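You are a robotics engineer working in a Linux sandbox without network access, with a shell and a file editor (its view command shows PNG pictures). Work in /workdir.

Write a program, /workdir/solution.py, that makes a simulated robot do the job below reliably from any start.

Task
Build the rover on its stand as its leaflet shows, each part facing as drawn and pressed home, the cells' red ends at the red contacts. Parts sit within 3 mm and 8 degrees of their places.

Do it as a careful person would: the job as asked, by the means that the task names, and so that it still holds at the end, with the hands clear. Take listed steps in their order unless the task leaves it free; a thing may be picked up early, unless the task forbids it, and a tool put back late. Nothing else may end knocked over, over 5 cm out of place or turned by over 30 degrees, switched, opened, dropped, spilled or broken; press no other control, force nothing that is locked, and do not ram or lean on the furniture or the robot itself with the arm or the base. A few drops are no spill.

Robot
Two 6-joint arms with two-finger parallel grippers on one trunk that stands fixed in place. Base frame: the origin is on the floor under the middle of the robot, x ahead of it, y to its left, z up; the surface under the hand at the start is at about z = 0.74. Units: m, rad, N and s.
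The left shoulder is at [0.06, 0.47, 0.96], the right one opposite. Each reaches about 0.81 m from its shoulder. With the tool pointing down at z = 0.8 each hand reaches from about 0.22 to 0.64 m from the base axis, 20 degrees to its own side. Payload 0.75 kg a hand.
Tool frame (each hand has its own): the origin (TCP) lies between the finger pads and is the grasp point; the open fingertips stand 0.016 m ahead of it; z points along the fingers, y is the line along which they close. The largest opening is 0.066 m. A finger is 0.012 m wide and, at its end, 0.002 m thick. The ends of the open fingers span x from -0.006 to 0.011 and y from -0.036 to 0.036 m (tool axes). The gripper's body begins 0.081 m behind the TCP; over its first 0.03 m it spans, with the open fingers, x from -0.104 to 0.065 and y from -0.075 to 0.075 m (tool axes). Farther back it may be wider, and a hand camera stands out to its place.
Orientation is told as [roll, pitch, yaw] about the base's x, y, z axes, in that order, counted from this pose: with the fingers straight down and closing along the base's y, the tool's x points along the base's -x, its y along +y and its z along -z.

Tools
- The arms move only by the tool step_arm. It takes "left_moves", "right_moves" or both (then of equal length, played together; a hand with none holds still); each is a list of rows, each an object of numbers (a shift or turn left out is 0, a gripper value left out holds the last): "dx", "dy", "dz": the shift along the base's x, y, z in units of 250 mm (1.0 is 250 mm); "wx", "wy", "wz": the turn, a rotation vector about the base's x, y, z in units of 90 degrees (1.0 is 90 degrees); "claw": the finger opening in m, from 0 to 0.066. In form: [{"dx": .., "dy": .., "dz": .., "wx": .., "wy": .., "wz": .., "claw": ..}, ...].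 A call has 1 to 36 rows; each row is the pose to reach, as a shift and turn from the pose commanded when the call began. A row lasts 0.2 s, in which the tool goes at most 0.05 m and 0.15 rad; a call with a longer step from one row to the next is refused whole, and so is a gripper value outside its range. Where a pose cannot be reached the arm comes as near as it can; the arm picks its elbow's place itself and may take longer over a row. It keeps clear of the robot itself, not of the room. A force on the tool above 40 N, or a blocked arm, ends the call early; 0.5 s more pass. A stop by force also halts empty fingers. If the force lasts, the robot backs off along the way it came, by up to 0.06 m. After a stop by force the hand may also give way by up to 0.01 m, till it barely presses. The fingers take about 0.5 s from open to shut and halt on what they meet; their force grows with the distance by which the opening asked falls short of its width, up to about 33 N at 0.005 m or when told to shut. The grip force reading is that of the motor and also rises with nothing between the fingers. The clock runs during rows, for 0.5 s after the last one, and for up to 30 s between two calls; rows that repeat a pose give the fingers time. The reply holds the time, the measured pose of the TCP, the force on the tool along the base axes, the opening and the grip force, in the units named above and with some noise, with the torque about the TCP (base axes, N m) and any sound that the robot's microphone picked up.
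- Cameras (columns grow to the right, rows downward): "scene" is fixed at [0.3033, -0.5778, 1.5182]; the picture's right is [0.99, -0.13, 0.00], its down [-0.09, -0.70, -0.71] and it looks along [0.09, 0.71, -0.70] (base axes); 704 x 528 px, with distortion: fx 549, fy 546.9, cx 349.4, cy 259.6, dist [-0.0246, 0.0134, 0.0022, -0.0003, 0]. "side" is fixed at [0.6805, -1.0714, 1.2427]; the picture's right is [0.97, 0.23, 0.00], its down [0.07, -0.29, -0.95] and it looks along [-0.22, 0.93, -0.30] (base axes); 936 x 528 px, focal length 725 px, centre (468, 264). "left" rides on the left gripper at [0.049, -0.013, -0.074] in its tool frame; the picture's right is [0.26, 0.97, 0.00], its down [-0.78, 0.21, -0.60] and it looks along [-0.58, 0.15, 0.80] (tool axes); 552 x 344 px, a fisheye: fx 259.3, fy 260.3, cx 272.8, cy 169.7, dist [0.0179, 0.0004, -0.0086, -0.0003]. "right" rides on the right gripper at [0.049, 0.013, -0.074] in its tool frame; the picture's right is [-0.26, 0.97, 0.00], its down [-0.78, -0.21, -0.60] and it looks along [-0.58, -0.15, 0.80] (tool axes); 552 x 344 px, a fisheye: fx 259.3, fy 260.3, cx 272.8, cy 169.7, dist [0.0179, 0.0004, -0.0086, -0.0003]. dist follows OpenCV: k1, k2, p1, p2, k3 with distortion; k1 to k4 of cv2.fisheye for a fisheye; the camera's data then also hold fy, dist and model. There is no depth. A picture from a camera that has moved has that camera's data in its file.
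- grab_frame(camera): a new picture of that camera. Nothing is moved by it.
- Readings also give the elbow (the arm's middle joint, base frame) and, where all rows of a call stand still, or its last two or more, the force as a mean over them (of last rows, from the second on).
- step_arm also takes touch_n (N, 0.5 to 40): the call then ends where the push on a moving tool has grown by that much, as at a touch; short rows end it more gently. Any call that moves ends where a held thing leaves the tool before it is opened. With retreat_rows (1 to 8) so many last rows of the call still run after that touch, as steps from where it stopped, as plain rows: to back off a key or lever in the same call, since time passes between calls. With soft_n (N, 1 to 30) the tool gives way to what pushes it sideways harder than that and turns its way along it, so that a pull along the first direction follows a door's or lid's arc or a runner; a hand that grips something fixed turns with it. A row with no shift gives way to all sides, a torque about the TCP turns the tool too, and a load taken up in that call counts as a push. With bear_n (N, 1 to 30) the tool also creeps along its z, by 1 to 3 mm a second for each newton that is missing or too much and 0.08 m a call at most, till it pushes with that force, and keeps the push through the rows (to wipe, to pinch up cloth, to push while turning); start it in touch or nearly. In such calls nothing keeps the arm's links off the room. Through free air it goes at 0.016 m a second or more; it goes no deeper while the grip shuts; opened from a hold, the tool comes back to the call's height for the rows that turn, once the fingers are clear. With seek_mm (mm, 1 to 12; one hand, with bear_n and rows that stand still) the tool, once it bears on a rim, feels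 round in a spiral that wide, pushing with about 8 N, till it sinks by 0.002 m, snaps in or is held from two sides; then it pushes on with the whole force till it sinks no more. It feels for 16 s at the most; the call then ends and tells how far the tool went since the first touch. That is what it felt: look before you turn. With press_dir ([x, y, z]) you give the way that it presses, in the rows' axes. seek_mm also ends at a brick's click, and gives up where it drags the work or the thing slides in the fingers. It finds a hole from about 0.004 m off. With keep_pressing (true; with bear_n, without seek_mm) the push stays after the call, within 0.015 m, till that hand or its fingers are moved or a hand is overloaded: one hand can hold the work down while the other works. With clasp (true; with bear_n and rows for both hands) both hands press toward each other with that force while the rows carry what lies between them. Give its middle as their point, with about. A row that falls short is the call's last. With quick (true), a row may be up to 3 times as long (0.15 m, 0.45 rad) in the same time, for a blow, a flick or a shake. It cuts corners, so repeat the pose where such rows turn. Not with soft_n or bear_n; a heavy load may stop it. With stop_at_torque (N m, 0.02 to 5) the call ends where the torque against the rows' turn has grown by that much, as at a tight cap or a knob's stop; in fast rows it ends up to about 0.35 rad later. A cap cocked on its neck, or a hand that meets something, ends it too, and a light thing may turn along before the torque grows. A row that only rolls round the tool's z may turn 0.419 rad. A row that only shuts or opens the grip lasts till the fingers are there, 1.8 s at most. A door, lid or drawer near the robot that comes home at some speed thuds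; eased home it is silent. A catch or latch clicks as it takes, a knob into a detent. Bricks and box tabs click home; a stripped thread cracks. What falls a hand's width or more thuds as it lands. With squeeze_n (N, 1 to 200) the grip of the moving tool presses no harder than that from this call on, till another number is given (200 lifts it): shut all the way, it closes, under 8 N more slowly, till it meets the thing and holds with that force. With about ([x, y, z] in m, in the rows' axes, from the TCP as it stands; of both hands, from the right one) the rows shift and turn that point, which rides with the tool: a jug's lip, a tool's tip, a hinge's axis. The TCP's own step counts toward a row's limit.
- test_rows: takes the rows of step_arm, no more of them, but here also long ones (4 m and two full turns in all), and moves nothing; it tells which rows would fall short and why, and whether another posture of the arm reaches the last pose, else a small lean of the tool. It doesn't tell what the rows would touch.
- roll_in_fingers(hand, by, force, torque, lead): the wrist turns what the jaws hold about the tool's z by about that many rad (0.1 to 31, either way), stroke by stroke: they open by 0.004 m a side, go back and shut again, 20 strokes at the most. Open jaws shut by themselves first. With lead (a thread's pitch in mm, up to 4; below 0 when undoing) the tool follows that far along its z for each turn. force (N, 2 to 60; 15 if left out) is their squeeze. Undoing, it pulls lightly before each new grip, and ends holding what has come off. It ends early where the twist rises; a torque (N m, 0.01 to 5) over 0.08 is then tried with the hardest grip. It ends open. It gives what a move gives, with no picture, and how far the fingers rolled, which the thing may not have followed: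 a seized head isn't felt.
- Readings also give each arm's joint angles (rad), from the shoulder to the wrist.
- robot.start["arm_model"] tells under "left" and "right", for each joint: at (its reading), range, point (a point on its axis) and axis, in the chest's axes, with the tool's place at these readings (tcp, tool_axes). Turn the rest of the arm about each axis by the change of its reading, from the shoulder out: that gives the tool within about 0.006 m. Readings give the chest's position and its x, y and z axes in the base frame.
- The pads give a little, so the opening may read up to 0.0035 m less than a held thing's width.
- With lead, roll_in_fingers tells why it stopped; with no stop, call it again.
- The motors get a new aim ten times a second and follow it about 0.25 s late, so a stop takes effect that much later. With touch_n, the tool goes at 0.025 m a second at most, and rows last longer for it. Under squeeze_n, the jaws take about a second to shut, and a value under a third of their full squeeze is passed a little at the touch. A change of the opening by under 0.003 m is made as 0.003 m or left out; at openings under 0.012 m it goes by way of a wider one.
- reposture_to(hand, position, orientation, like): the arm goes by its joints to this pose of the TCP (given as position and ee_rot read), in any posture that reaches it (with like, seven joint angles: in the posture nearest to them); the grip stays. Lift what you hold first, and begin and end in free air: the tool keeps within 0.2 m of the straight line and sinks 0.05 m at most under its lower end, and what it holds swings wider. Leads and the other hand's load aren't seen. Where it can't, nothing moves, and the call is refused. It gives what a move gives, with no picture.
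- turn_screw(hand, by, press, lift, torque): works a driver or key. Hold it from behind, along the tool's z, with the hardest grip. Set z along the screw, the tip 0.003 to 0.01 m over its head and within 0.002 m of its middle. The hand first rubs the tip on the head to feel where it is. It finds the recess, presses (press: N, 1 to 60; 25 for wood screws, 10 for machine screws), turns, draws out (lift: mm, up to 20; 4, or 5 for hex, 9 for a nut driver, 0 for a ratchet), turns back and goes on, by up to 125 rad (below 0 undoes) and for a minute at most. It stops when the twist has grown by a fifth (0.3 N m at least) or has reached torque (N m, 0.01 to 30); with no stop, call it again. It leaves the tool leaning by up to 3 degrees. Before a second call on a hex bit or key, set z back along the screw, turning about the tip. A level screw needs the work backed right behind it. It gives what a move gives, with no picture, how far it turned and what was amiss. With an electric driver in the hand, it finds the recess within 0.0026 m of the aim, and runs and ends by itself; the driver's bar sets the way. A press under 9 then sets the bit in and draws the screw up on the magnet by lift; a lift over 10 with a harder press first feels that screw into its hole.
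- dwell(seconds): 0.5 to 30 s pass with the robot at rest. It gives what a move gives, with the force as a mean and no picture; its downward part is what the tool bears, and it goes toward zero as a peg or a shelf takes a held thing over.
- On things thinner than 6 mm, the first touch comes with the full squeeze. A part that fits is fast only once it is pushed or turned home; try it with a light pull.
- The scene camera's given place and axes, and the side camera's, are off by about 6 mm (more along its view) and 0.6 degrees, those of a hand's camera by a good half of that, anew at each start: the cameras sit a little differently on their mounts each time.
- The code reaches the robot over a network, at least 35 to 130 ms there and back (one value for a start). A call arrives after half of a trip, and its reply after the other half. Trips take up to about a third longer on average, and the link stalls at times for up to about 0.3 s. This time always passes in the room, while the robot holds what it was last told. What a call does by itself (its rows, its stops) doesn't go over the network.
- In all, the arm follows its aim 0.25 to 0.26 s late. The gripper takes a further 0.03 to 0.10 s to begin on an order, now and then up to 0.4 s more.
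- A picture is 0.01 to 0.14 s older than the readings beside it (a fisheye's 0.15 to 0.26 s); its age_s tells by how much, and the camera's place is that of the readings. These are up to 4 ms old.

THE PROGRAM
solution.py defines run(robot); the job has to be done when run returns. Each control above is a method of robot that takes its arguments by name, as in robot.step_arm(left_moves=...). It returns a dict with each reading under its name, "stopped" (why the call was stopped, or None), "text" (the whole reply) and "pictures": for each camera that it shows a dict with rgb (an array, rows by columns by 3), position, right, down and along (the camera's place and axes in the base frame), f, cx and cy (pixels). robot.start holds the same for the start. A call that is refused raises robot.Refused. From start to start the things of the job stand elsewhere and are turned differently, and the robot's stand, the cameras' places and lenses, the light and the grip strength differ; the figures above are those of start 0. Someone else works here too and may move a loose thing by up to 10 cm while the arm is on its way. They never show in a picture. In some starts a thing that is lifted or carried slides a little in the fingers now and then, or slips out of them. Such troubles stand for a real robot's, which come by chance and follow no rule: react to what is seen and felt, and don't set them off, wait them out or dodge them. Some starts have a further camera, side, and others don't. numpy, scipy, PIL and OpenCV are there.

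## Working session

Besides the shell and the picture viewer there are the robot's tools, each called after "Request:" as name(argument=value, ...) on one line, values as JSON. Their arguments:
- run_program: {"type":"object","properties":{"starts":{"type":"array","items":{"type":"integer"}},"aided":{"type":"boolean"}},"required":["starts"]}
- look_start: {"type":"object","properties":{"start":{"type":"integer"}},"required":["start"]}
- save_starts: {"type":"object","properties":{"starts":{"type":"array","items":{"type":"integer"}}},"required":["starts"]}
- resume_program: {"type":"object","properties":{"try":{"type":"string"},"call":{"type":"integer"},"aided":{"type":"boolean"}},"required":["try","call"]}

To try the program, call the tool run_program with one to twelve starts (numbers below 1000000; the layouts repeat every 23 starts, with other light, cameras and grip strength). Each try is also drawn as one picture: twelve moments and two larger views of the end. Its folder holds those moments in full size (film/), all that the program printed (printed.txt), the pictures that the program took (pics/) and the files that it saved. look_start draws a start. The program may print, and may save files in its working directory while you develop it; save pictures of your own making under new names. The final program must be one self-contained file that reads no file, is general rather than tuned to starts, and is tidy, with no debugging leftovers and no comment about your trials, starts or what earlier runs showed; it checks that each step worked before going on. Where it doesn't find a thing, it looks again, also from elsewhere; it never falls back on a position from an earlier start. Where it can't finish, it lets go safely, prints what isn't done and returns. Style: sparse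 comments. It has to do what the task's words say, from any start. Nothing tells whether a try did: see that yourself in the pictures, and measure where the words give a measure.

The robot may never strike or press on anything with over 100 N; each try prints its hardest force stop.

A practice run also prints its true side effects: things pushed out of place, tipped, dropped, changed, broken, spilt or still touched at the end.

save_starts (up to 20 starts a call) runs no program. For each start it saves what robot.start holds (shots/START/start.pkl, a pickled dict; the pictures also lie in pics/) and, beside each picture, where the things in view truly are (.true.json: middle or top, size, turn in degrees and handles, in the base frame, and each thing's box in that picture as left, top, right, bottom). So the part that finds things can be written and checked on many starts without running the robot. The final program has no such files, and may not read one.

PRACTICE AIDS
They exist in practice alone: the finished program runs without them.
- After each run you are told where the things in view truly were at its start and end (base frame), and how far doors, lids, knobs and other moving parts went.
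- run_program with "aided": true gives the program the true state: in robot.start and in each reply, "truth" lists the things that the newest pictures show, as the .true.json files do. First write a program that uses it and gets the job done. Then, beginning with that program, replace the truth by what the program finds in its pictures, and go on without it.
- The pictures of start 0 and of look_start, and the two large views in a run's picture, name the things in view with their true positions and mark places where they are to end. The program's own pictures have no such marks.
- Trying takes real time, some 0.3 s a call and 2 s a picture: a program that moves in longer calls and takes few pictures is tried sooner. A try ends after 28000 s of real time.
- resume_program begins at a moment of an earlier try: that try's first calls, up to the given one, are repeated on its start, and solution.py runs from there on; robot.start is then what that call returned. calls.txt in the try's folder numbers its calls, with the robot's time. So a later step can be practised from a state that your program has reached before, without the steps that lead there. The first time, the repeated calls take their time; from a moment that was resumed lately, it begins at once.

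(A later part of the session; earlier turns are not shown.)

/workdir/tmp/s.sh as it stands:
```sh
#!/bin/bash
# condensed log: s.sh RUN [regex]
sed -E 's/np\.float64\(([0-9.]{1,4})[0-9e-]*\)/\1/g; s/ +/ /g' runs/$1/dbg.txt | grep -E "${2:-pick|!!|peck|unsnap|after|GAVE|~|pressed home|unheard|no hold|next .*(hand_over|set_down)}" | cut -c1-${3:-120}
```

View /workdir/tmp/a.png

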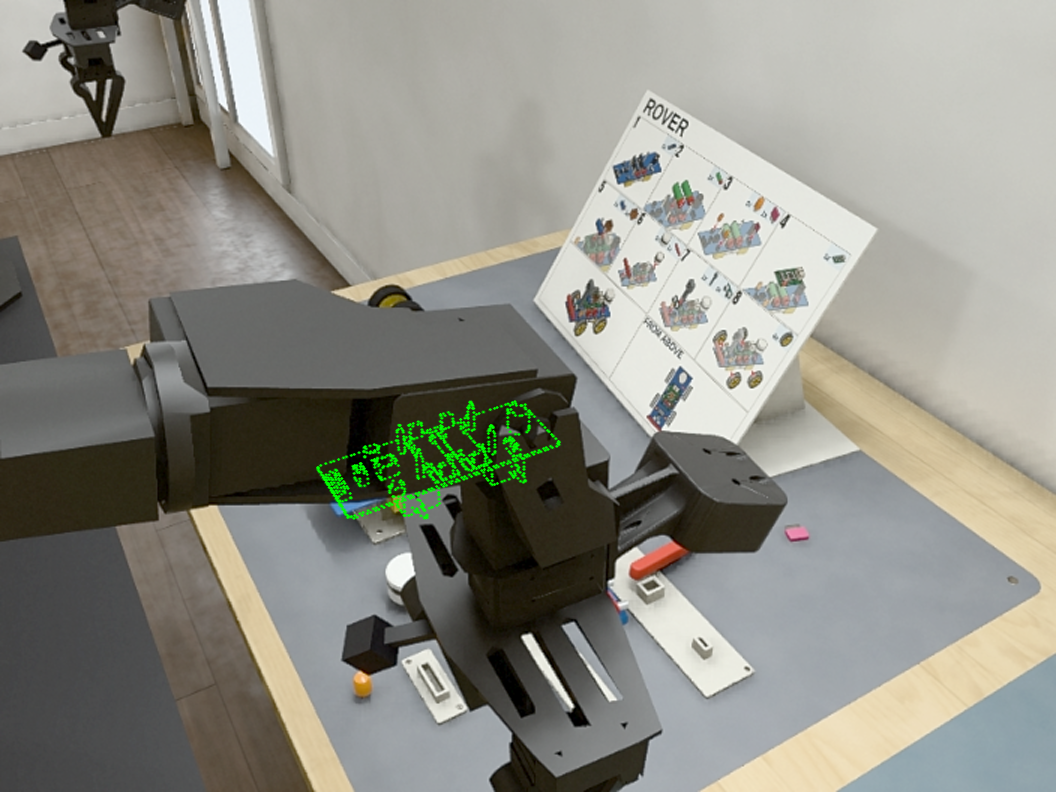

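```bash
cd /workdir && tmp/s.sh 014_start0 "." 200 | grep -B7 -A3 "passed its limit" | cut -c1-170; echo; for s in 0 4 6 13; do awk '/ peck /{if(n)printf "%s:%d ",name,n; name=$5; n=0} / feel /{n++} END{print name":"n}' runs/014_start$s/dbg.txt; done; sed -n '/^def unit/,/^def loft/p' src/a_geom.py | head -90; sed -n '/^def cast(/,$p' src/a_geom.py
```

```text
1299 c917 p159 !! the left hand finds no way to press
1299 c917 p159 GAVE UP wheel
1309 c921 p161 examine wheel [1.2 0.9 0.9] [] (2.31, 0.12)
1309 c921 p161 pick wheel left total 0.9 value 0.4 sweeps 0 (0, 0) 54.0 [-0. 0.9 -0.5] [0. 0. 0.]
1325 c933 p162 closed wheel [-0.2 0. ] gap 53.0 of 54.0 33.2
1326 c935 p163 grip wheel 1.61 gap 53.0 [ 0.3 -0.5 0.4 0.8 -3.4 0.4]
1326 c935 p163 next wheel left [('insert', 0.6)]
1326 c936 p163 ~ stopped in row 3 (left hand): the force on the tool passed its limit at 40 N (the readings are from after the stop); the commanded pose is now the measur
1328 c936 p163 !! the arm was stopped on its way
1328 c937 p164 grip wheel 1.56 gap 53.5 [ 0.6 0.2 2.4 -0. 5.8 0.5]
1328 c937 p164 next wheel left [('insert', 0.7)]

cell:1 cell:1 fuse:5 fuse:1 lamp:1 lamp:1 computer:3 heat:1 motor:1 scanner:1 bumper:1 range:1 mast:1 mast:1 wheel:5 wheel:1 wheel:1 wheel:4 wheel:8 wheel:1
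cell:1 cell:1 fuse:1 fuse:5 lamp:1 lamp:1 heat:1 heat:1 heat:1 heat:1 heat:1 heat:1 heat:1 heat:1 motor:1 motor:1 motor:1 motor:1 motor:1 motor:1 motor:1 scanner:1 bumper:1 mast:1 wheel:5 wheel:1 wheel:1 wheel:1 wheel:1
cell:1 cell:1 fuse:2 lamp:1 lamp:1 computer:1 heat:4 motor:1 scanner:1 bumper:3 range:1 mast:1 mast:1 mast:1 wheel:1 wheel:4 wheel:6 wheel:9 wheel:2
cell:1 cell:1 fuse:3 fuse:5 fuse:5 lamp:1 lamp:1 computer:1 heat:1 motor:1 scanner:1 bumper:6 bumper:1 range:1 wheel:6 wheel:7 wheel:1
def unit(v):
    v = np.asarray(v, float)
    return v / np.maximum(length(v), 1e-12)[..., None]


def rot(vector):
    return cv2.Rodrigues(np.asarray(vector, float))[0]


def rotvec(R):
    return Rotation.from_matrix(R[:3, :3]).as_rotvec()


def pose(p=(0, 0, 0), R=None):
    T = np.eye(4)
    T[:3, 3] = p
    if R is not None:
        T[:3, :3] = R
    return T


def inv(T):
    return pose(-T[:3, :3].T @ T[:3, 3], T[:3, :3].T)


def apply(T, points):
    return np.asarray(points, float) @ T[:3, :3].T + T[:3, 3]


def shifted(T, by):
    return pose(T[:3, 3] + by, T[:3, :3])


def nudged(T, step):
    """T shifted by step[:3] and turned about its own origin by step[3:]."""
    return pose(T[:3, 3] + step[:3], rot(step[3:]) @ T[:3, :3])


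def between(A, B):
    """The step that nudges A to B."""
    return np.r_[B[:3, 3] - A[:3, 3], rotvec(B[:3, :3] @ A[:3, :3].T)]


def apart(A, B):
    step = between(A, B)
    return np.linalg.norm(step[:3]), np.linalg.norm(step[3:])


def swing(a, b):
    """The smallest rotation that takes direction a to b."""
    a, b = unit(a), unit(b)
    axis = np.cross(a, b)
    if np.linalg.norm(axis) < 1e-9:
        axis = np.cross(a, EX if abs(a[0]) < 0.9 else EY)
    return rot(unit(axis) * np.arccos(np.clip(a @ b, -1, 1)))


# ---------------------------------------------------------------- solids

def rectangle(hx, hy, corner=0.0):
    if not corner:
        return np.array([(hx, hy), (-hx, hy), (-hx, -hy), (hx, -hy)], float)
    a = np.linspace(0, np.pi / 2, 5)
    arc = np.c_[hx - corner + corner * np.cos(a), hy - corner + corner * np.sin(a)]
    return np.vstack([arc * s for s in ((1, 1), (-1, 1), (-1, -1), (1, -1))])


def circle(r):
    n = 12 if r < 3.2 else 20 if r < 12 else 32
    a = np.arange(n) * 2 * np.pi / n
    return np.c_[np.cos(a), np.sin(a)] * r * (1 + (np.pi / n) ** 2 / 3)


def loft(rings, at, axis):
def cast(bodies, origin, rays):
    """Depth, colour, normal and body of the first hit among (shape, pose) pairs."""
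    n = len(rays)
    depth, colour, normal, body = np.full(n, np.inf), np.full(n, -1), np.zeros((n, 3)), np.full(n, -1)
    for k, (shape, T) in enumerate(bodies):
        R = T[:3, :3]
        to = apply(T, shape.middle) - origin
        reach = to @ to - shape.radius ** 2
        index = np.flatnonzero(rays @ to > np.sqrt(reach)) if reach > 0 else np.arange(n)
        if not len(index):
            continue
        d, which, nrm = shape.cast((origin - T[:3, 3]) @ R, rays[index] @ R)
        hit = d < depth[index]
        index = index[hit]
        depth[index], colour[index], normal[index], body[index] = d[hit], shape.colours[which[hit]], nrm[hit] @ R.T, k
    return depth, colour, normal, body


def clearance(bodies, centres, radii, most=30.0):
    """Least room between (shape, pose) pairs and each set of spheres, told up to a limit."""
    least = np.full(len(centres), float(most))
    for group in (radii > 12, radii <= 12):
        sets = np.flatnonzero(least > -10)
        if not group.any() or not len(sets):
            continue
        points, reach = centres[sets][:, group].reshape(-1, 3), np.tile(radii[group], len(sets))
        room, low, high = np.full(len(points), float(most)), points.T.copy().min(1), points.T.copy().max(1)
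        for shape, T in bodies:
            middle, half = apply(T, shape.middle), np.abs(T[:3, :3]) @ shape.half
            if length(np.maximum(np.abs(np.clip(middle, low, high) - middle) - half, 0)) > most + radii[group].max():
                continue
            local = (points - T[:3, 3]) @ T[:3, :3]
            index = np.flatnonzero(length(np.maximum(np.abs(local - shape.middle) - shape.half, 0)) <= room.clip(0) + reach)
            if len(index):
                room[index] = np.minimum(room[index], shape.distance(local[index], most + reach[index].max()) - reach[index])
        least[sets] = np.minimum(least[sets], room.reshape(len(sets), -1).min(1))
    return least


def sphere_gap(centres, radii, others, sizes):
    """Least room between each set of spheres and one other set."""
    room = np.empty(len(centres))
    for k in range(0, len(centres), 100):
        a = centres[k:k + 100]
        squares = (a * a).sum(2)[..., None] - 2 * a @ others.T + (others * others).sum(1)
        room[k:k + 100] = ((np.sqrt(np.abs(squares)) - sizes).min(2) - radii).min(1)
    return room
```

```bash
cd /workdir; ls; wc -l src/*.py t_dev.py V.py build.py; cat build.py; cat src/a_geom.py
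```

```text
BA.py
V.py
body.py
build.py
dev.py
lib.py
models_dev.py
pics
runs
shots
solution.py
src
start0
t_data.py
t_dev.py
t_joint.py
t_press.py
tmp
vdev.py
   256 src/a_geom.py
    20 src/a_zcolours.py
    72 src/b_kin.py
   168 src/c_models.py
   369 src/d_vis.py
   306 src/e_arm.py
   282 src/f_bench.py
   192 src/g_parts.py
   153 src/h_search.py
   174 src/i_plan.py
   348 src/j_build.py
    45 t_dev.py
   104 V.py
     6 build.py
  2495 total
import sys,glob
def source(): return ''.join(open(f).read() for f in sorted(glob.glob('/workdir/src/*.py')))
if __name__=='__main__':
    s=source()
    for f in sys.argv[1:]: s+='\n\n'+open(f).read()
    open('/workdir/solution.py','w').write(s); compile(s,'solution.py','exec'); print(len(s.split('\n')),'lines')
import copy
import functools
import itertools

import cv2
import numpy as np
from scipy.spatial import ConvexHull
from scipy.spatial.transform import Rotation

# Lengths are in millimetres; a pose is a 4 x 4 matrix.
EX, EY, EZ = np.eye(3)
DEG = np.pi / 180
RANDOM = np.random.default_rng(0)


# ---------------------------------------------------------------- poses

def length(v):
    return np.sqrt(np.einsum("...i,...i->...", v, v))


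def unit(v):
    v = np.asarray(v, float)
    return v / np.maximum(length(v), 1e-12)[..., None]


def rot(vector):
    return cv2.Rodrigues(np.asarray(vector, float))[0]


def rotvec(R):
    return Rotation.from_matrix(R[:3, :3]).as_rotvec()


def pose(p=(0, 0, 0), R=None):
    T = np.eye(4)
    T[:3, 3] = p
    if R is not None:
        T[:3, :3] = R
    return T


def inv(T):
    return pose(-T[:3, :3].T @ T[:3, 3], T[:3, :3].T)


def apply(T, points):
    return np.asarray(points, float) @ T[:3, :3].T + T[:3, 3]


def shifted(T, by):
    return pose(T[:3, 3] + by, T[:3, :3])


def nudged(T, step):
    """T shifted by step[:3] and turned about its own origin by step[3:]."""
    return pose(T[:3, 3] + step[:3], rot(step[3:]) @ T[:3, :3])


def between(A, B):
    """The step that nudges A to B."""
    return np.r_[B[:3, 3] - A[:3, 3], rotvec(B[:3, :3] @ A[:3, :3].T)]


def apart(A, B):
    step = between(A, B)
    return np.linalg.norm(step[:3]), np.linalg.norm(step[3:])


def swing(a, b):
    """The smallest rotation that takes direction a to b."""
    a, b = unit(a), unit(b)
    axis = np.cross(a, b)
    if np.linalg.norm(axis) < 1e-9:
        axis = np.cross(a, EX if abs(a[0]) < 0.9 else EY)
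    return rot(unit(axis) * np.arccos(np.clip(a @ b, -1, 1)))


# ---------------------------------------------------------------- solids

def rectangle(hx, hy, corner=0.0):
    if not corner:
        return np.array([(hx, hy), (-hx, hy), (-hx, -hy), (hx, -hy)], float)
    a = np.linspace(0, np.pi / 2, 5)
    arc = np.c_[hx - corner + corner * np.cos(a), hy - corner + corner * np.sin(a)]
    return np.vstack([arc * s for s in ((1, 1), (-1, 1), (-1, -1), (1, -1))])


def circle(r):
    n = 12 if r < 3.2 else 20 if r < 12 else 32
    a = np.arange(n) * 2 * np.pi / n
    return np.c_[np.cos(a), np.sin(a)] * r * (1 + (np.pi / n) ** 2 / 3)


def loft(rings, at, axis):
    points = np.vstack([np.c_[ring + at, np.full(len(ring), h)] for ring, h in rings])
    return points[:, {"z": [0, 1, 2], "y": [0, 2, 1], "x": [2, 0, 1]}[axis]]


def box(colour, at, half, span, wall=0.0, corner=0.0, axis="z"):
    """A block, or with a wall a socket; at and half are across the axis."""
    outer = loft([(rectangle(*half, corner), h) for h in span], at, axis)
    hole = loft([(rectangle(half[0] - wall, half[1] - wall), h) for h in span], at, axis) if wall else None
    return colour, outer, hole, corner, axis


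def rod(colour, at, profile, bore=0.0, axis="z"):
    """A turned piece; profile lists (radius, height)."""
    outer = loft([(circle(r), h) for r, h in profile], at, axis)
    hole = loft([(circle(bore), h) for _, h in (profile[0], profile[-1])], at, axis) if bore else None
    return colour, outer, hole, max(r for r, _ in profile), axis


def hull(points):
    """Planes of the convex hull, and its edges as (vertex, vertex, plane, plane)."""
    h = ConvexHull(points)
    planes, face = np.unique(np.round(h.equations, 4) + 0.0, axis=0, return_inverse=True)
    face = face.ravel()
    edges = [(*np.delete(h.simplices[i], k), face[i], face[j])
             for i in range(len(face)) for k, j in enumerate(h.neighbors[i])
             if i < j and planes[face[i], :3] @ planes[face[j], :3] < 0.9999]
    return planes, np.array(edges)


class Shape:
    """Convex solids, some with a hole through them, and points along their edges."""

    def __init__(self, solids, spacing=1.0):
        self.solids, self.colours, rows, vertices = [], [], [], []
        for colour, outer, hole, _, _ in solids:
            planes, bore = None, None
            for points in (outer, hole):
                if points is None:
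                    continue
                found, edges = hull(points)
                base = sum(map(len, vertices))
                vertices.append(points)
                for i, j, a, b in edges:
                    n = max(1, int(np.linalg.norm(points[i] - points[j]) / spacing))
                    rows += [(base + i, base + j, (k + 0.5) / n, *found[a, :3], *found[b, :3], len(self.solids))
                             for k in range(n)]
                if points is outer:
                    planes = found
                else:
                    bore = found[np.abs(found[:, :3] @ unit(hole[len(hole) // 2] - hole[0])) < 0.5]
            self.solids.append((planes, bore, outer))
            self.colours.append(COLOUR_NAMES.index(colour))
        self.colours = np.array(self.colours)
        self.centres = np.array([(v.min(0) + v.max(0)) / 2 for _, _, v in self.solids])
        self.halves = np.array([np.ptp(v, axis=0) / 2 for _, _, v in self.solids])
        self.radii = np.array([np.linalg.norm(v - c, axis=1).max() for (_, _, v), c in zip(self.solids, self.centres)])
        self.corners = np.array([solid[3] for solid in solids], np.float32)
        self.across = np.array([[a != solid[4] for a in "xyz"] for solid in solids], np.float32)
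        self.vertices = np.vstack(vertices)
        rows = np.array(rows)
        self.ends, self.share = rows[:, :2].astype(int), rows[:, 2:3]
        a, b = self.vertices[self.ends[:, 0]], self.vertices[self.ends[:, 1]]
        self.points, self.tangents = a + (b - a) * self.share, unit(b - a)
        self.normals = rows[:, 3:9].reshape(-1, 2, 3)
        self.owner = rows[:, 9].astype(int)
        self.sharp = (self.normals[:, 0] * self.normals[:, 1]).sum(1) < 0.7
        self.spacing = spacing
        self.lot = (np.arange(len(rows)) * 0.618034) % 1
        self.middle = (self.vertices.min(0) + self.vertices.max(0)) / 2
        self.half = np.ptp(self.vertices, axis=0) / 2
        self.radius = np.linalg.norm(self.vertices - self.middle, axis=1).max()

    def distance(self, points, most):
        """Distance of each point to the solids, taken as filled, rounded blocks; told up to a limit."""
        least = np.full(len(points), np.inf, np.float32)
        points = np.ascontiguousarray(points.T, np.float32)
        near = length(np.clip(self.centres, points.min(1), points.max(1)) - self.centres) < self.radii + most
        for centre, half, corner, across in zip(self.centres[near], self.halves[near], self.corners[near], self.across[near]):
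            q = np.abs(points - centre[:, None].astype(np.float32)) - (half - corner * across)[:, None].astype(np.float32)
            q = np.maximum(q, 0) ** 2
            least = np.minimum(least, np.maximum(np.sqrt(across @ q) - corner, 0) ** 2 + (1 - across) @ q)
        return np.sqrt(least)

    def cast(self, origin, rays):
        """Depth, solid and normal of the first hit of each ray."""
        depth, which, normal = np.full(len(rays), np.inf), np.full(len(rays), -1), np.zeros((len(rays), 3))
        to = self.centres - origin
        along = to @ rays.T
        near = along > np.sqrt(np.maximum((to * to).sum(1) - self.radii ** 2, 0))[:, None] - 1e-6
        near[(to * to).sum(1) < self.radii ** 2] = True
        for k in np.flatnonzero(near.any(1)):
            index = np.flatnonzero(near[k])
            planes, bore, _ = self.solids[k]
            t0, n0, t1, _ = self.chord(planes, origin, rays[index])
            if bore is not None:
                h0, _, h1, n1 = self.chord(bore, origin, rays[index])
                within = (h0 < t0) & (t0 < h1)
                t0 = np.where(within, h1, t0)
                n0[within] = -n1[within]
            hit = (t0 < t1) & (t0 > 0) & (t0 < depth[index])
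            index = index[hit]
            depth[index], which[index], normal[index] = t0[hit], k, n0[hit]
        return depth, which, normal

    @staticmethod
    def chord(planes, origin, rays):
        slope = rays @ planes[:, :3].T
        slope[np.abs(slope) < 1e-9] = 1e-9
        t = -(planes[:, :3] @ origin + planes[:, 3]) / slope
        entry, leave = np.where(slope < 0, t, -np.inf), np.where(slope > 0, t, np.inf)
        i, j, row = entry.argmax(1), leave.argmin(1), np.arange(len(rays))
        return entry[row, i], planes[i, :3], leave[row, j], planes[j, :3]


def cast(bodies, origin, rays):
    """Depth, colour, normal and body of the first hit among (shape, pose) pairs."""
    n = len(rays)
    depth, colour, normal, body = np.full(n, np.inf), np.full(n, -1), np.zeros((n, 3)), np.full(n, -1)
    for k, (shape, T) in enumerate(bodies):
        R = T[:3, :3]
        to = apply(T, shape.middle) - origin
        reach = to @ to - shape.radius ** 2
        index = np.flatnonzero(rays @ to > np.sqrt(reach)) if reach > 0 else np.arange(n)
        if not len(index):
            continue
        d, which, nrm = shape.cast((origin - T[:3, 3]) @ R, rays[index] @ R)
        hit = d < depth[index]
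        index = index[hit]
        depth[index], colour[index], normal[index], body[index] = d[hit], shape.colours[which[hit]], nrm[hit] @ R.T, k
    return depth, colour, normal, body


def clearance(bodies, centres, radii, most=30.0):
    """Least room between (shape, pose) pairs and each set of spheres, told up to a limit."""
    least = np.full(len(centres), float(most))
    for group in (radii > 12, radii <= 12):
        sets = np.flatnonzero(least > -10)
        if not group.any() or not len(sets):
            continue
        points, reach = centres[sets][:, group].reshape(-1, 3), np.tile(radii[group], len(sets))
        room, low, high = np.full(len(points), float(most)), points.T.copy().min(1), points.T.copy().max(1)
        for shape, T in bodies:
            middle, half = apply(T, shape.middle), np.abs(T[:3, :3]) @ shape.half
            if length(np.maximum(np.abs(np.clip(middle, low, high) - middle) - half, 0)) > most + radii[group].max():
                continue
            local = (points - T[:3, 3]) @ T[:3, :3]
            index = np.flatnonzero(length(np.maximum(np.abs(local - shape.middle) - shape.half, 0)) <= room.clip(0) + reach)
            if len(index):
                room[index] = np.minimum(room[index], shape.distance(local[index], most + reach[index].max()) - reach[index])
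        least[sets] = np.minimum(least[sets], room.reshape(len(sets), -1).min(1))
    return least


def sphere_gap(centres, radii, others, sizes):
    """Least room between each set of spheres and one other set."""
    room = np.empty(len(centres))
    for k in range(0, len(centres), 100):
        a = centres[k:k + 100]
        squares = (a * a).sum(2)[..., None] - 2 * a @ others.T + (others * others).sum(1)
        room[k:k + 100] = ((np.sqrt(np.abs(squares)) - sizes).min(2) - radii).min(1)
    return room
```

```bash
cd /workdir; cat src/a_zcolours.py | cut -c1-200 | head -60; cat src/b_kin.py; cat src/c_models.py
```

```text
# ---------------------------------------------------------------- colours

# Against the mat: log brightness and its spread; two hue coordinates, their spread outward and sideways.
COLOURS = dict(
    blue=(-0.04, 0.28, -0.30, -0.54, 0.18, 0.05), black=(-1.10, 0.42, 0.06, 0.10, 0.15, 0.07),
    white=(0.30, 0.32, 0.03, 0.10, 0.06, 0.035), red=(-0.25, 0.38, 0.91, 0.53, 0.30, 0.06),
    yellow=(-0.33, 0.32, 0.22, 0.85, 0.20, 0.05), green=(-0.55, 0.30, -0.63, 0.08, 0.24, 0.06),
    lime=(-0.04, 0.27, -0.53, 0.24, 0.16, 0.05), orange=(-0.06, 0.30, 0.48, 0.70, 0.26, 0.05),
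    copper=(-0.50, 0.40, 0.54, 0.63, 0.19, 0.06), pink=(0.18, 0.27, 0.57, 0.14, 0.17, 0.04),
    teal=(0.02, 0.27, -0.57, -0.23, 0.19, 0.04), silver=(0.15, 0.42, 0.03, 0.08, 0.09, 0.06),
    grey=(0.06, 0.32, 0.0, 0.01, 0.04, 0.03), mat=(0.0, 0.22, 0.0, 0.01, 0.04, 0.03),
    wood=(0.31, 0.20, 0.14, 0.29, 0.11, 0.04), blind=(-1.30, 0.37, 0.10, 0.21, 0.10, 0.05))
COLOUR_NAMES = list(COLOURS)
TONE_MEANS = np.array([(light, a, b) for light, _, a, b, _, _ in COLOURS.values()])
TONE_SCALES = np.array([rot(EX * np.arctan2(b, a)) / (spread, outward, sideways)
                        for _, spread, a, b, outward, sideways in COLOURS.values()])


# ---------------------------------------------------------------- kinematics

UPPER_ARM, FOREARM, HAND_LENGTH = np.array([59.6, 0, 300.0]), 300.0, 199.7
JOINT_RANGE = np.array([(-3.05, 3.05), (-1.81, 1.22), (0.04, 3.1), (-3.05, 3.05), (-1.83, 2.2), (-3.05, 3.05)])
TOOL_DOWN = np.diag([-1.0, 1, -1])


def about(axis, angle):
    """Rotation matrices about a coordinate axis, for any array of angles."""
    i, j = (axis + 1) % 3, (axis + 2) % 3
    R = np.zeros(np.shape(angle) + (3, 3))
    R[..., axis, axis] = 1
    R[..., i, i] = R[..., j, j] = np.cos(angle)
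    R[..., j, i] = np.sin(angle)
    R[..., i, j] = -R[..., j, i]
    return R


def poses(p, R):
    T = np.zeros(np.broadcast_shapes(np.shape(p)[:-1], np.shape(R)[:-2]) + (4, 4))
    T[..., :3, :3], T[..., :3, 3], T[..., 3, 3] = R, p, 1
    return T


class Chain:
    """One arm's six joints; side is -1 for the left arm and 1 for the right one."""

    def __init__(self, side, shoulder, heading=0.0):
        self.side, self.shoulder, self.heading = side, np.array(shoulder, float), heading

    def links(self, q):
        """Frames of the upper arm, forearm, wrist and tool; elbow and wrist points."""
        q = np.moveaxis(np.asarray(q, float), -1, 0)
        upper = about(2, self.side * q[0] + self.heading) @ about(1, q[1])
        fore = upper @ about(1, q[2])
        wrist = fore @ about(2, self.side * q[3]) @ about(1, q[4])
        elbow = self.shoulder + upper @ UPPER_ARM
        return upper, fore, wrist, wrist @ about(2, self.side * q[5]), elbow, elbow + fore[..., 2] * FOREARM

    def forward(self, q):
        *_, R, _, wrist = self.links(q)
        return poses(wrist + R[..., 2] * HAND_LENGTH, R)

    def solve(self, T):
        """Joint angles with the elbow up, and the distance from shoulder to wrist."""
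        R = T[..., :3, :3]
        w = T[..., :3, 3] - R[..., 2] * HAND_LENGTH - self.shoulder
        reach, upper = np.linalg.norm(w, axis=-1), np.linalg.norm(UPPER_ARM)
        crank = np.arctan2(UPPER_ARM[0], UPPER_ARM[2])
        bend = np.arccos(np.clip((reach ** 2 - upper ** 2 - FOREARM ** 2) / (2 * upper * FOREARM), -1, 1))
        waist = np.arctan2(w[..., 1], w[..., 0])
        lift = (np.arctan2(np.hypot(w[..., 0], w[..., 1]), w[..., 2]) - crank
                - np.arctan2(FOREARM * np.sin(bend), upper + FOREARM * np.cos(bend)))
        M = np.swapaxes(about(2, waist) @ about(1, lift + bend + crank), -1, -2) @ R
        q = [self.side * (waist - self.heading), lift, bend + crank, self.side * np.arctan2(M[..., 1, 2], M[..., 0, 2]),
             np.arccos(np.clip(M[..., 2, 2], -1, 1)), self.side * np.arctan2(M[..., 2, 1], -M[..., 2, 0])]
        return np.stack(q, -1), reach

    def jacobian(self, q):
        """How the tool is nudged by each joint."""
        upper, fore, wrist, R, elbow, centre = self.links(q)
        axes = np.array([self.side * EZ, upper[:, 1], upper[:, 1], self.side * fore[:, 2], wrist[:, 1], self.side * R[:, 2]])
        levers = centre + R[:, 2] * HAND_LENGTH - np.array([self.shoulder, self.shoulder, elbow, centre, centre, centre])
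        return np.c_[np.cross(axes, levers), axes].T


def nominal_mount(side):
    along, right = unit([-0.5768, -0.1527 * side, 0.8025]), unit([-0.256 * side, 0.9667, 0])
    down = unit(np.cross(along, right))
    return pose([48.7, 12.9 * side, -73.7], np.c_[np.cross(down, along), down, along])


# ---------------------------------------------------------------- shapes
# The world's origin is on the mat under the middle of the chassis. A part's origin is the
# middle of the end that goes in first, and its axes are the world's once it is in place.

def both(*values):
    return itertools.product(*[(-v, v) for v in values])


def chassis():
    deck = 54.6
    solids = [box("blue", (0, 0), (110.0, 41.37), (51.80, deck), corner=2.0),
              box("black", (-55.55, 0), (9.00, 7.55), (deck, 68.45), 1.70),
              box("black", (-81.40, 0), (3.80, 7.50), (deck, 69.40), 1.40),
              box("black", (-104.25, 0), (5.30, 17.65), (deck, 63.05), 2.45),
              box("black", (63.60, -28.80), (3.55, 9.80), (deck, 63.41), 2.30),
              rod("black", (86.60, 0), [(10.65, deck), (10.65, 77.50)], 7.30)]
    for side in (-1, 1):
        solids.append(rod("black", (-58.55, side * 30.75), [(6.80, deck), (6.80, 63.40)], 4.60))
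        for x in (-30.70, 44.90):
            solids += [rod("white", (x, side * 21.90), [(2.90, deck), (2.90, 81.50)]),
                       rod("white", (x, side * 21.90), [(1.44, 81.50), (1.44, 85.40), (0.5, 87.40)])]
        for x in (-38.75, 52.90):
            solids.append(box("yellow", (x, side * 29.0), (17.60, 10.60), (30.00, 51.80)))
        for x in (-44.50, 59.00):
            solids += [rod("white", (x, 40.70), [(4.80, side * 39.6), (4.80, side * 46.70)], axis="y"),
                       rod("white", (x, 40.70), [(2.60, side * 46.70), (2.60, side * 57.90), (1.2, side * 60.60)], axis="y")]
    for x in (-9.80, 24.00):
        solids += [box("black", (x, 0), (12.35, 36.60), (deck, 56.50)),
                   box("black", (x, 34.80), (5.95, 1.90), (56.50, 72.30)),
                   box("red", (x, -34.80), (5.95, 1.90), (56.50, 72.30)),
                   box("red", (x, -24.80), (6.00, 7.00), (56.50, 56.8))]
        solids += [box("black", (x + a, b), (1.30, 2.91), (56.50, 66.30)) for a, b in both(11.00, 19.85)]
    return solids


def fixtures():
    plates = [((7.3, 0), (88, 41.2)), ((-97.5, 159.5), (42, 42)), ((92.1, 239.3), (32, 95)), ((102.1, -224.2), (25, 110)),
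              ((-2.7, -224.2), (18, 100)), ((-102.6, -214.2), (13, 35)), ((-67.5, 274.6), (30, 19.5))]
    pockets = [((102.1, -224.2), (9.3, 7.8), 16.7), ((102.1, -296.2), (4.3, 8.1), 15.7), ((-2.7, -156.2), (5.9, 16), 12.8),
               ((-2.7, -216.2), (4.1, 10.4), 11.7), ((-102.6, -214.2), (5.9, 18.3), 12.8)]
    pockets += [((x, 159.8), (12.5, 35.8), 10) for x in (-115.7, -75.7)]
    pockets += [((92.2, 171 + 46 * k), (26.5, 13.4), 14) for k in range(4)]
    solids = [box("white", at, half, (0, 4)) for at, half in plates]
    solids += [box("white", at, half, (4, top), 2.9) for at, half, top in pockets]
    solids += [rod("white", (-2.7, y), [(7.0, 4), (7.0, 12.9)], 3.8) for y in (-258.1, -298.1)]
    solids += [box("white", (-67.5, y), (30, 4), (4, 10)) for y in (259.1, 289.5)]
    return solids + [rod("white", (102.1, -146.2), [(9.8, 4), (9.8, 16.8)], 6.3), box("white", (7.3, 0), (73, 14), (4, 51))]


def bench():
    return [box("mat", (112.5, 0), (304.5, 393.5), (-1.0, 0), corner=20.0),
            box("wood", (150, -400), (367, 833), (-30, -1.0))]


def next_station():
    return [box("blind", (150, -730), (367, 230), (0, 120))]


def leaflet():
    return [box("white", (0, 0), (1.5, 213.5), (0, 299.0))]


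def leaflet_foot():
    return [box("white", (95.5, 0), (95.5, 213.5), (0, 2.0))]


def cell():
    return [rod("red", (0, 9.0), [(9.0, -32.5), (9.0, -20.00)], axis="y"),
            rod("lime", (0, 9.0), [(9.0, -20.00), (9.0, 32.5)], axis="y")]


def lamp():
    return [rod("silver", (0, 0), [(3.5, 0), (3.5, 8.0)]),
            rod("orange", (0, 0), [(7.0, 8.0), (7.0, 19.0), (5.6, 22.8), (0.5, 24.0)])]


def fuse():
    return [box("silver", (0, 0), (0.8, 7.3), (0, 7.0)),
            box("pink", (0, 0), (2.5, 9.5), (7.0, 20.0))]


def computer():
    solids = [box("green", (0, 0), (44.0, 28.0), (0, 1.6), corner=2.5),
              box("black", (6.0, 0), (12.2, 12.2), (1.6, 6.2), 1.8),
              box("black", (6.0, 0), (7.5, 7.5), (1.6, 2.4)),
              box("black", (-27.0, 0), (4.6, 14.7), (1.6, 9.6), 1.8)]
    solids += [box("silver", (35.5, y), (8.4, 7.2), (1.6, 16.6)) for y in (-8.0, 8.0)]
    return solids + [rod("silver", at, [(3.2, 1.6), (3.2, 1.7)], 1.6) for at in both(38.0, 22.0)]


def motor_board():
    solids = [box("black", (0, 0), (2.2, 12.5), (0, 7.5)),
              box("red", (0, 0), (12.0, 20.0), (7.5, 9.1)),
              box("black", (6.0, 0), (3.5, 5.5), (9.1, 9.9))]
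    for side in (-1, 1):
        solids += [box("blue", (-7.0, side * 10.0), (4.3, 9.0), (9.1, 18.7)),
                   rod("silver", (7.0, side * 14.0), [(3.4, 9.1), (3.4, 19.0)])]
    return solids


def heat_sink():
    pins = (-8.7, -2.9, 2.9, 8.7)
    return [box("copper", (0, 0), (10.0, 10.0), (0, 5.0))] + [
        box("copper", (x, y), (1.3, 1.3), (5.0, 16.0)) for x in pins for y in pins]


def scanner():
    return [rod("black", (0, 0), [(6.0, 0), (6.0, 12.0)]),
            rod("white", (0, 0), [(21.0, 12.0), (21.0, 21.8)]),
            rod("black", (0, 0), [(19.3, 21.8), (19.3, 28.8)]),
            rod("white", (0, 0), [(21.0, 28.8), (21.0, 33.8), (19.1, 36.0)])]


def bumper():
    return [box("black", (0, 0), (2.6, 15.0), (0, 8.0)),
            box("red", (0, 0), (6.0, 50.0), (8.0, 20.0), corner=3.0)]


def mast():
    return [box("grey", (0, 0), (6.0, 4.5), (0, 12.0)),
            box("grey", (0, 0), (8.0, 6.6), (12.0, 74.60)),
            box("grey", (-2.00, 0), (11.00, 17.0), (74.60, 102.0)),
            rod("black", (0, 88.0), [(7.0, -18.0), (7.0, -12.0)], axis="x")]


def range_sensor():
    return [box("black", (0, 0), (1.2, 5.0), (0, 11.0)),
            box("teal", (0, 0), (1.2, 22.5), (11.0, 32.0))] + [
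        rod("silver", (y, 21.8), [(8.0, -13.6), (8.0, -1.2)], axis="x") for y in (-13.0, 13.0)]


def wheel():
    return [rod("black", (0, 0), [(26.2, -9.7), (27.7, -8.0), (27.7, 8.0), (26.2, 9.7)], 21.1, axis="y"),
            rod("yellow", (0, 0), [(21.1, -8.9), (21.1, 8.9)], 5.9, axis="y"),
            rod("yellow", (0, 0), [(5.9, -10.0), (5.9, 10.0)], 3.9, axis="y")]


def fingers(gap, colour):
    blade = [(x, y, 16) for x in (-3.05, 6.7) for y in (-0.05, 2.15)] + [(17.7, 6.2, -36), (17.7, 25, -36), (-19, 25, -36)]
    blade += [(-28.5, 7.3, -57), (-28.5, 27.1, -57), (18.2, 7.3, -57), (18.2, 27.1, -57)]
    boss = loft([(circle(9.6), y) for y in (7.5, 26.6)], (16.8, -49.2), "y")
    root = loft([(rectangle(19.1, 9.5), z) for z in (-81, -57)], (-0.9, 17.5), "z")
    return [(colour, (np.array(points) + (0, gap / 2, 0)) * (1, side, 1), None, 0, "z")
            for side in (1, -1) for points in (blade, boss, root)]


@functools.cache
def hand_spheres(side):
    """Centres, radii and, for the fingers, the side to which they open; far from the tips they leave more room."""
    rows = []
    for h in (1.2, 3.5, 6.5, 10.3, 15, 21, 28.5, 38, 50, 65, 83):
        k = min(h, 58)
        r = 1.0 + 0.16 * k
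        for x in np.linspace(-3.05 - 0.35 * k + r, 6.7 + 0.21 * k - r, 4 if h < 5 else 3):
            rows += [(x, s * (0.12 * k + r), 16 - h, r + 0.05 * h, s) for s in (-1, 1)]
    rows += [(17, s * 17, -49, 15, s) for s in (-1, 1)]
    rows += [(0, y, -99, 27, 0) for y in (-56, -28, 0, 28, 56)]
    rows += [(0, 0, -130, 44, 0), (0, 0, -165, 44, 0), (0, 0, -200, 50, 0), (-45, 0, -112, 27, 0),
             (-80, -8, -104, 34, 0), (-80, 8, -104, 34, 0), (52, 13 * side, -86, 23, 0), (35, 13 * side, -110, 23, 0)]
    rows = np.array(rows)
    return rows[:, :3], rows[:, 3], rows[:, 4]


def hand_at(Ts, gap, side=0):
    """Spheres that fill a hand at each tool pose."""
    centres, radii, opening = hand_spheres(side)
    local = centres + (np.minimum(gap, 66.0)[..., None] * opening / 2)[..., None] * EY
    return local @ np.swapaxes(Ts[..., :3, :3], -1, -2) + Ts[..., None, :3, 3], radii
```

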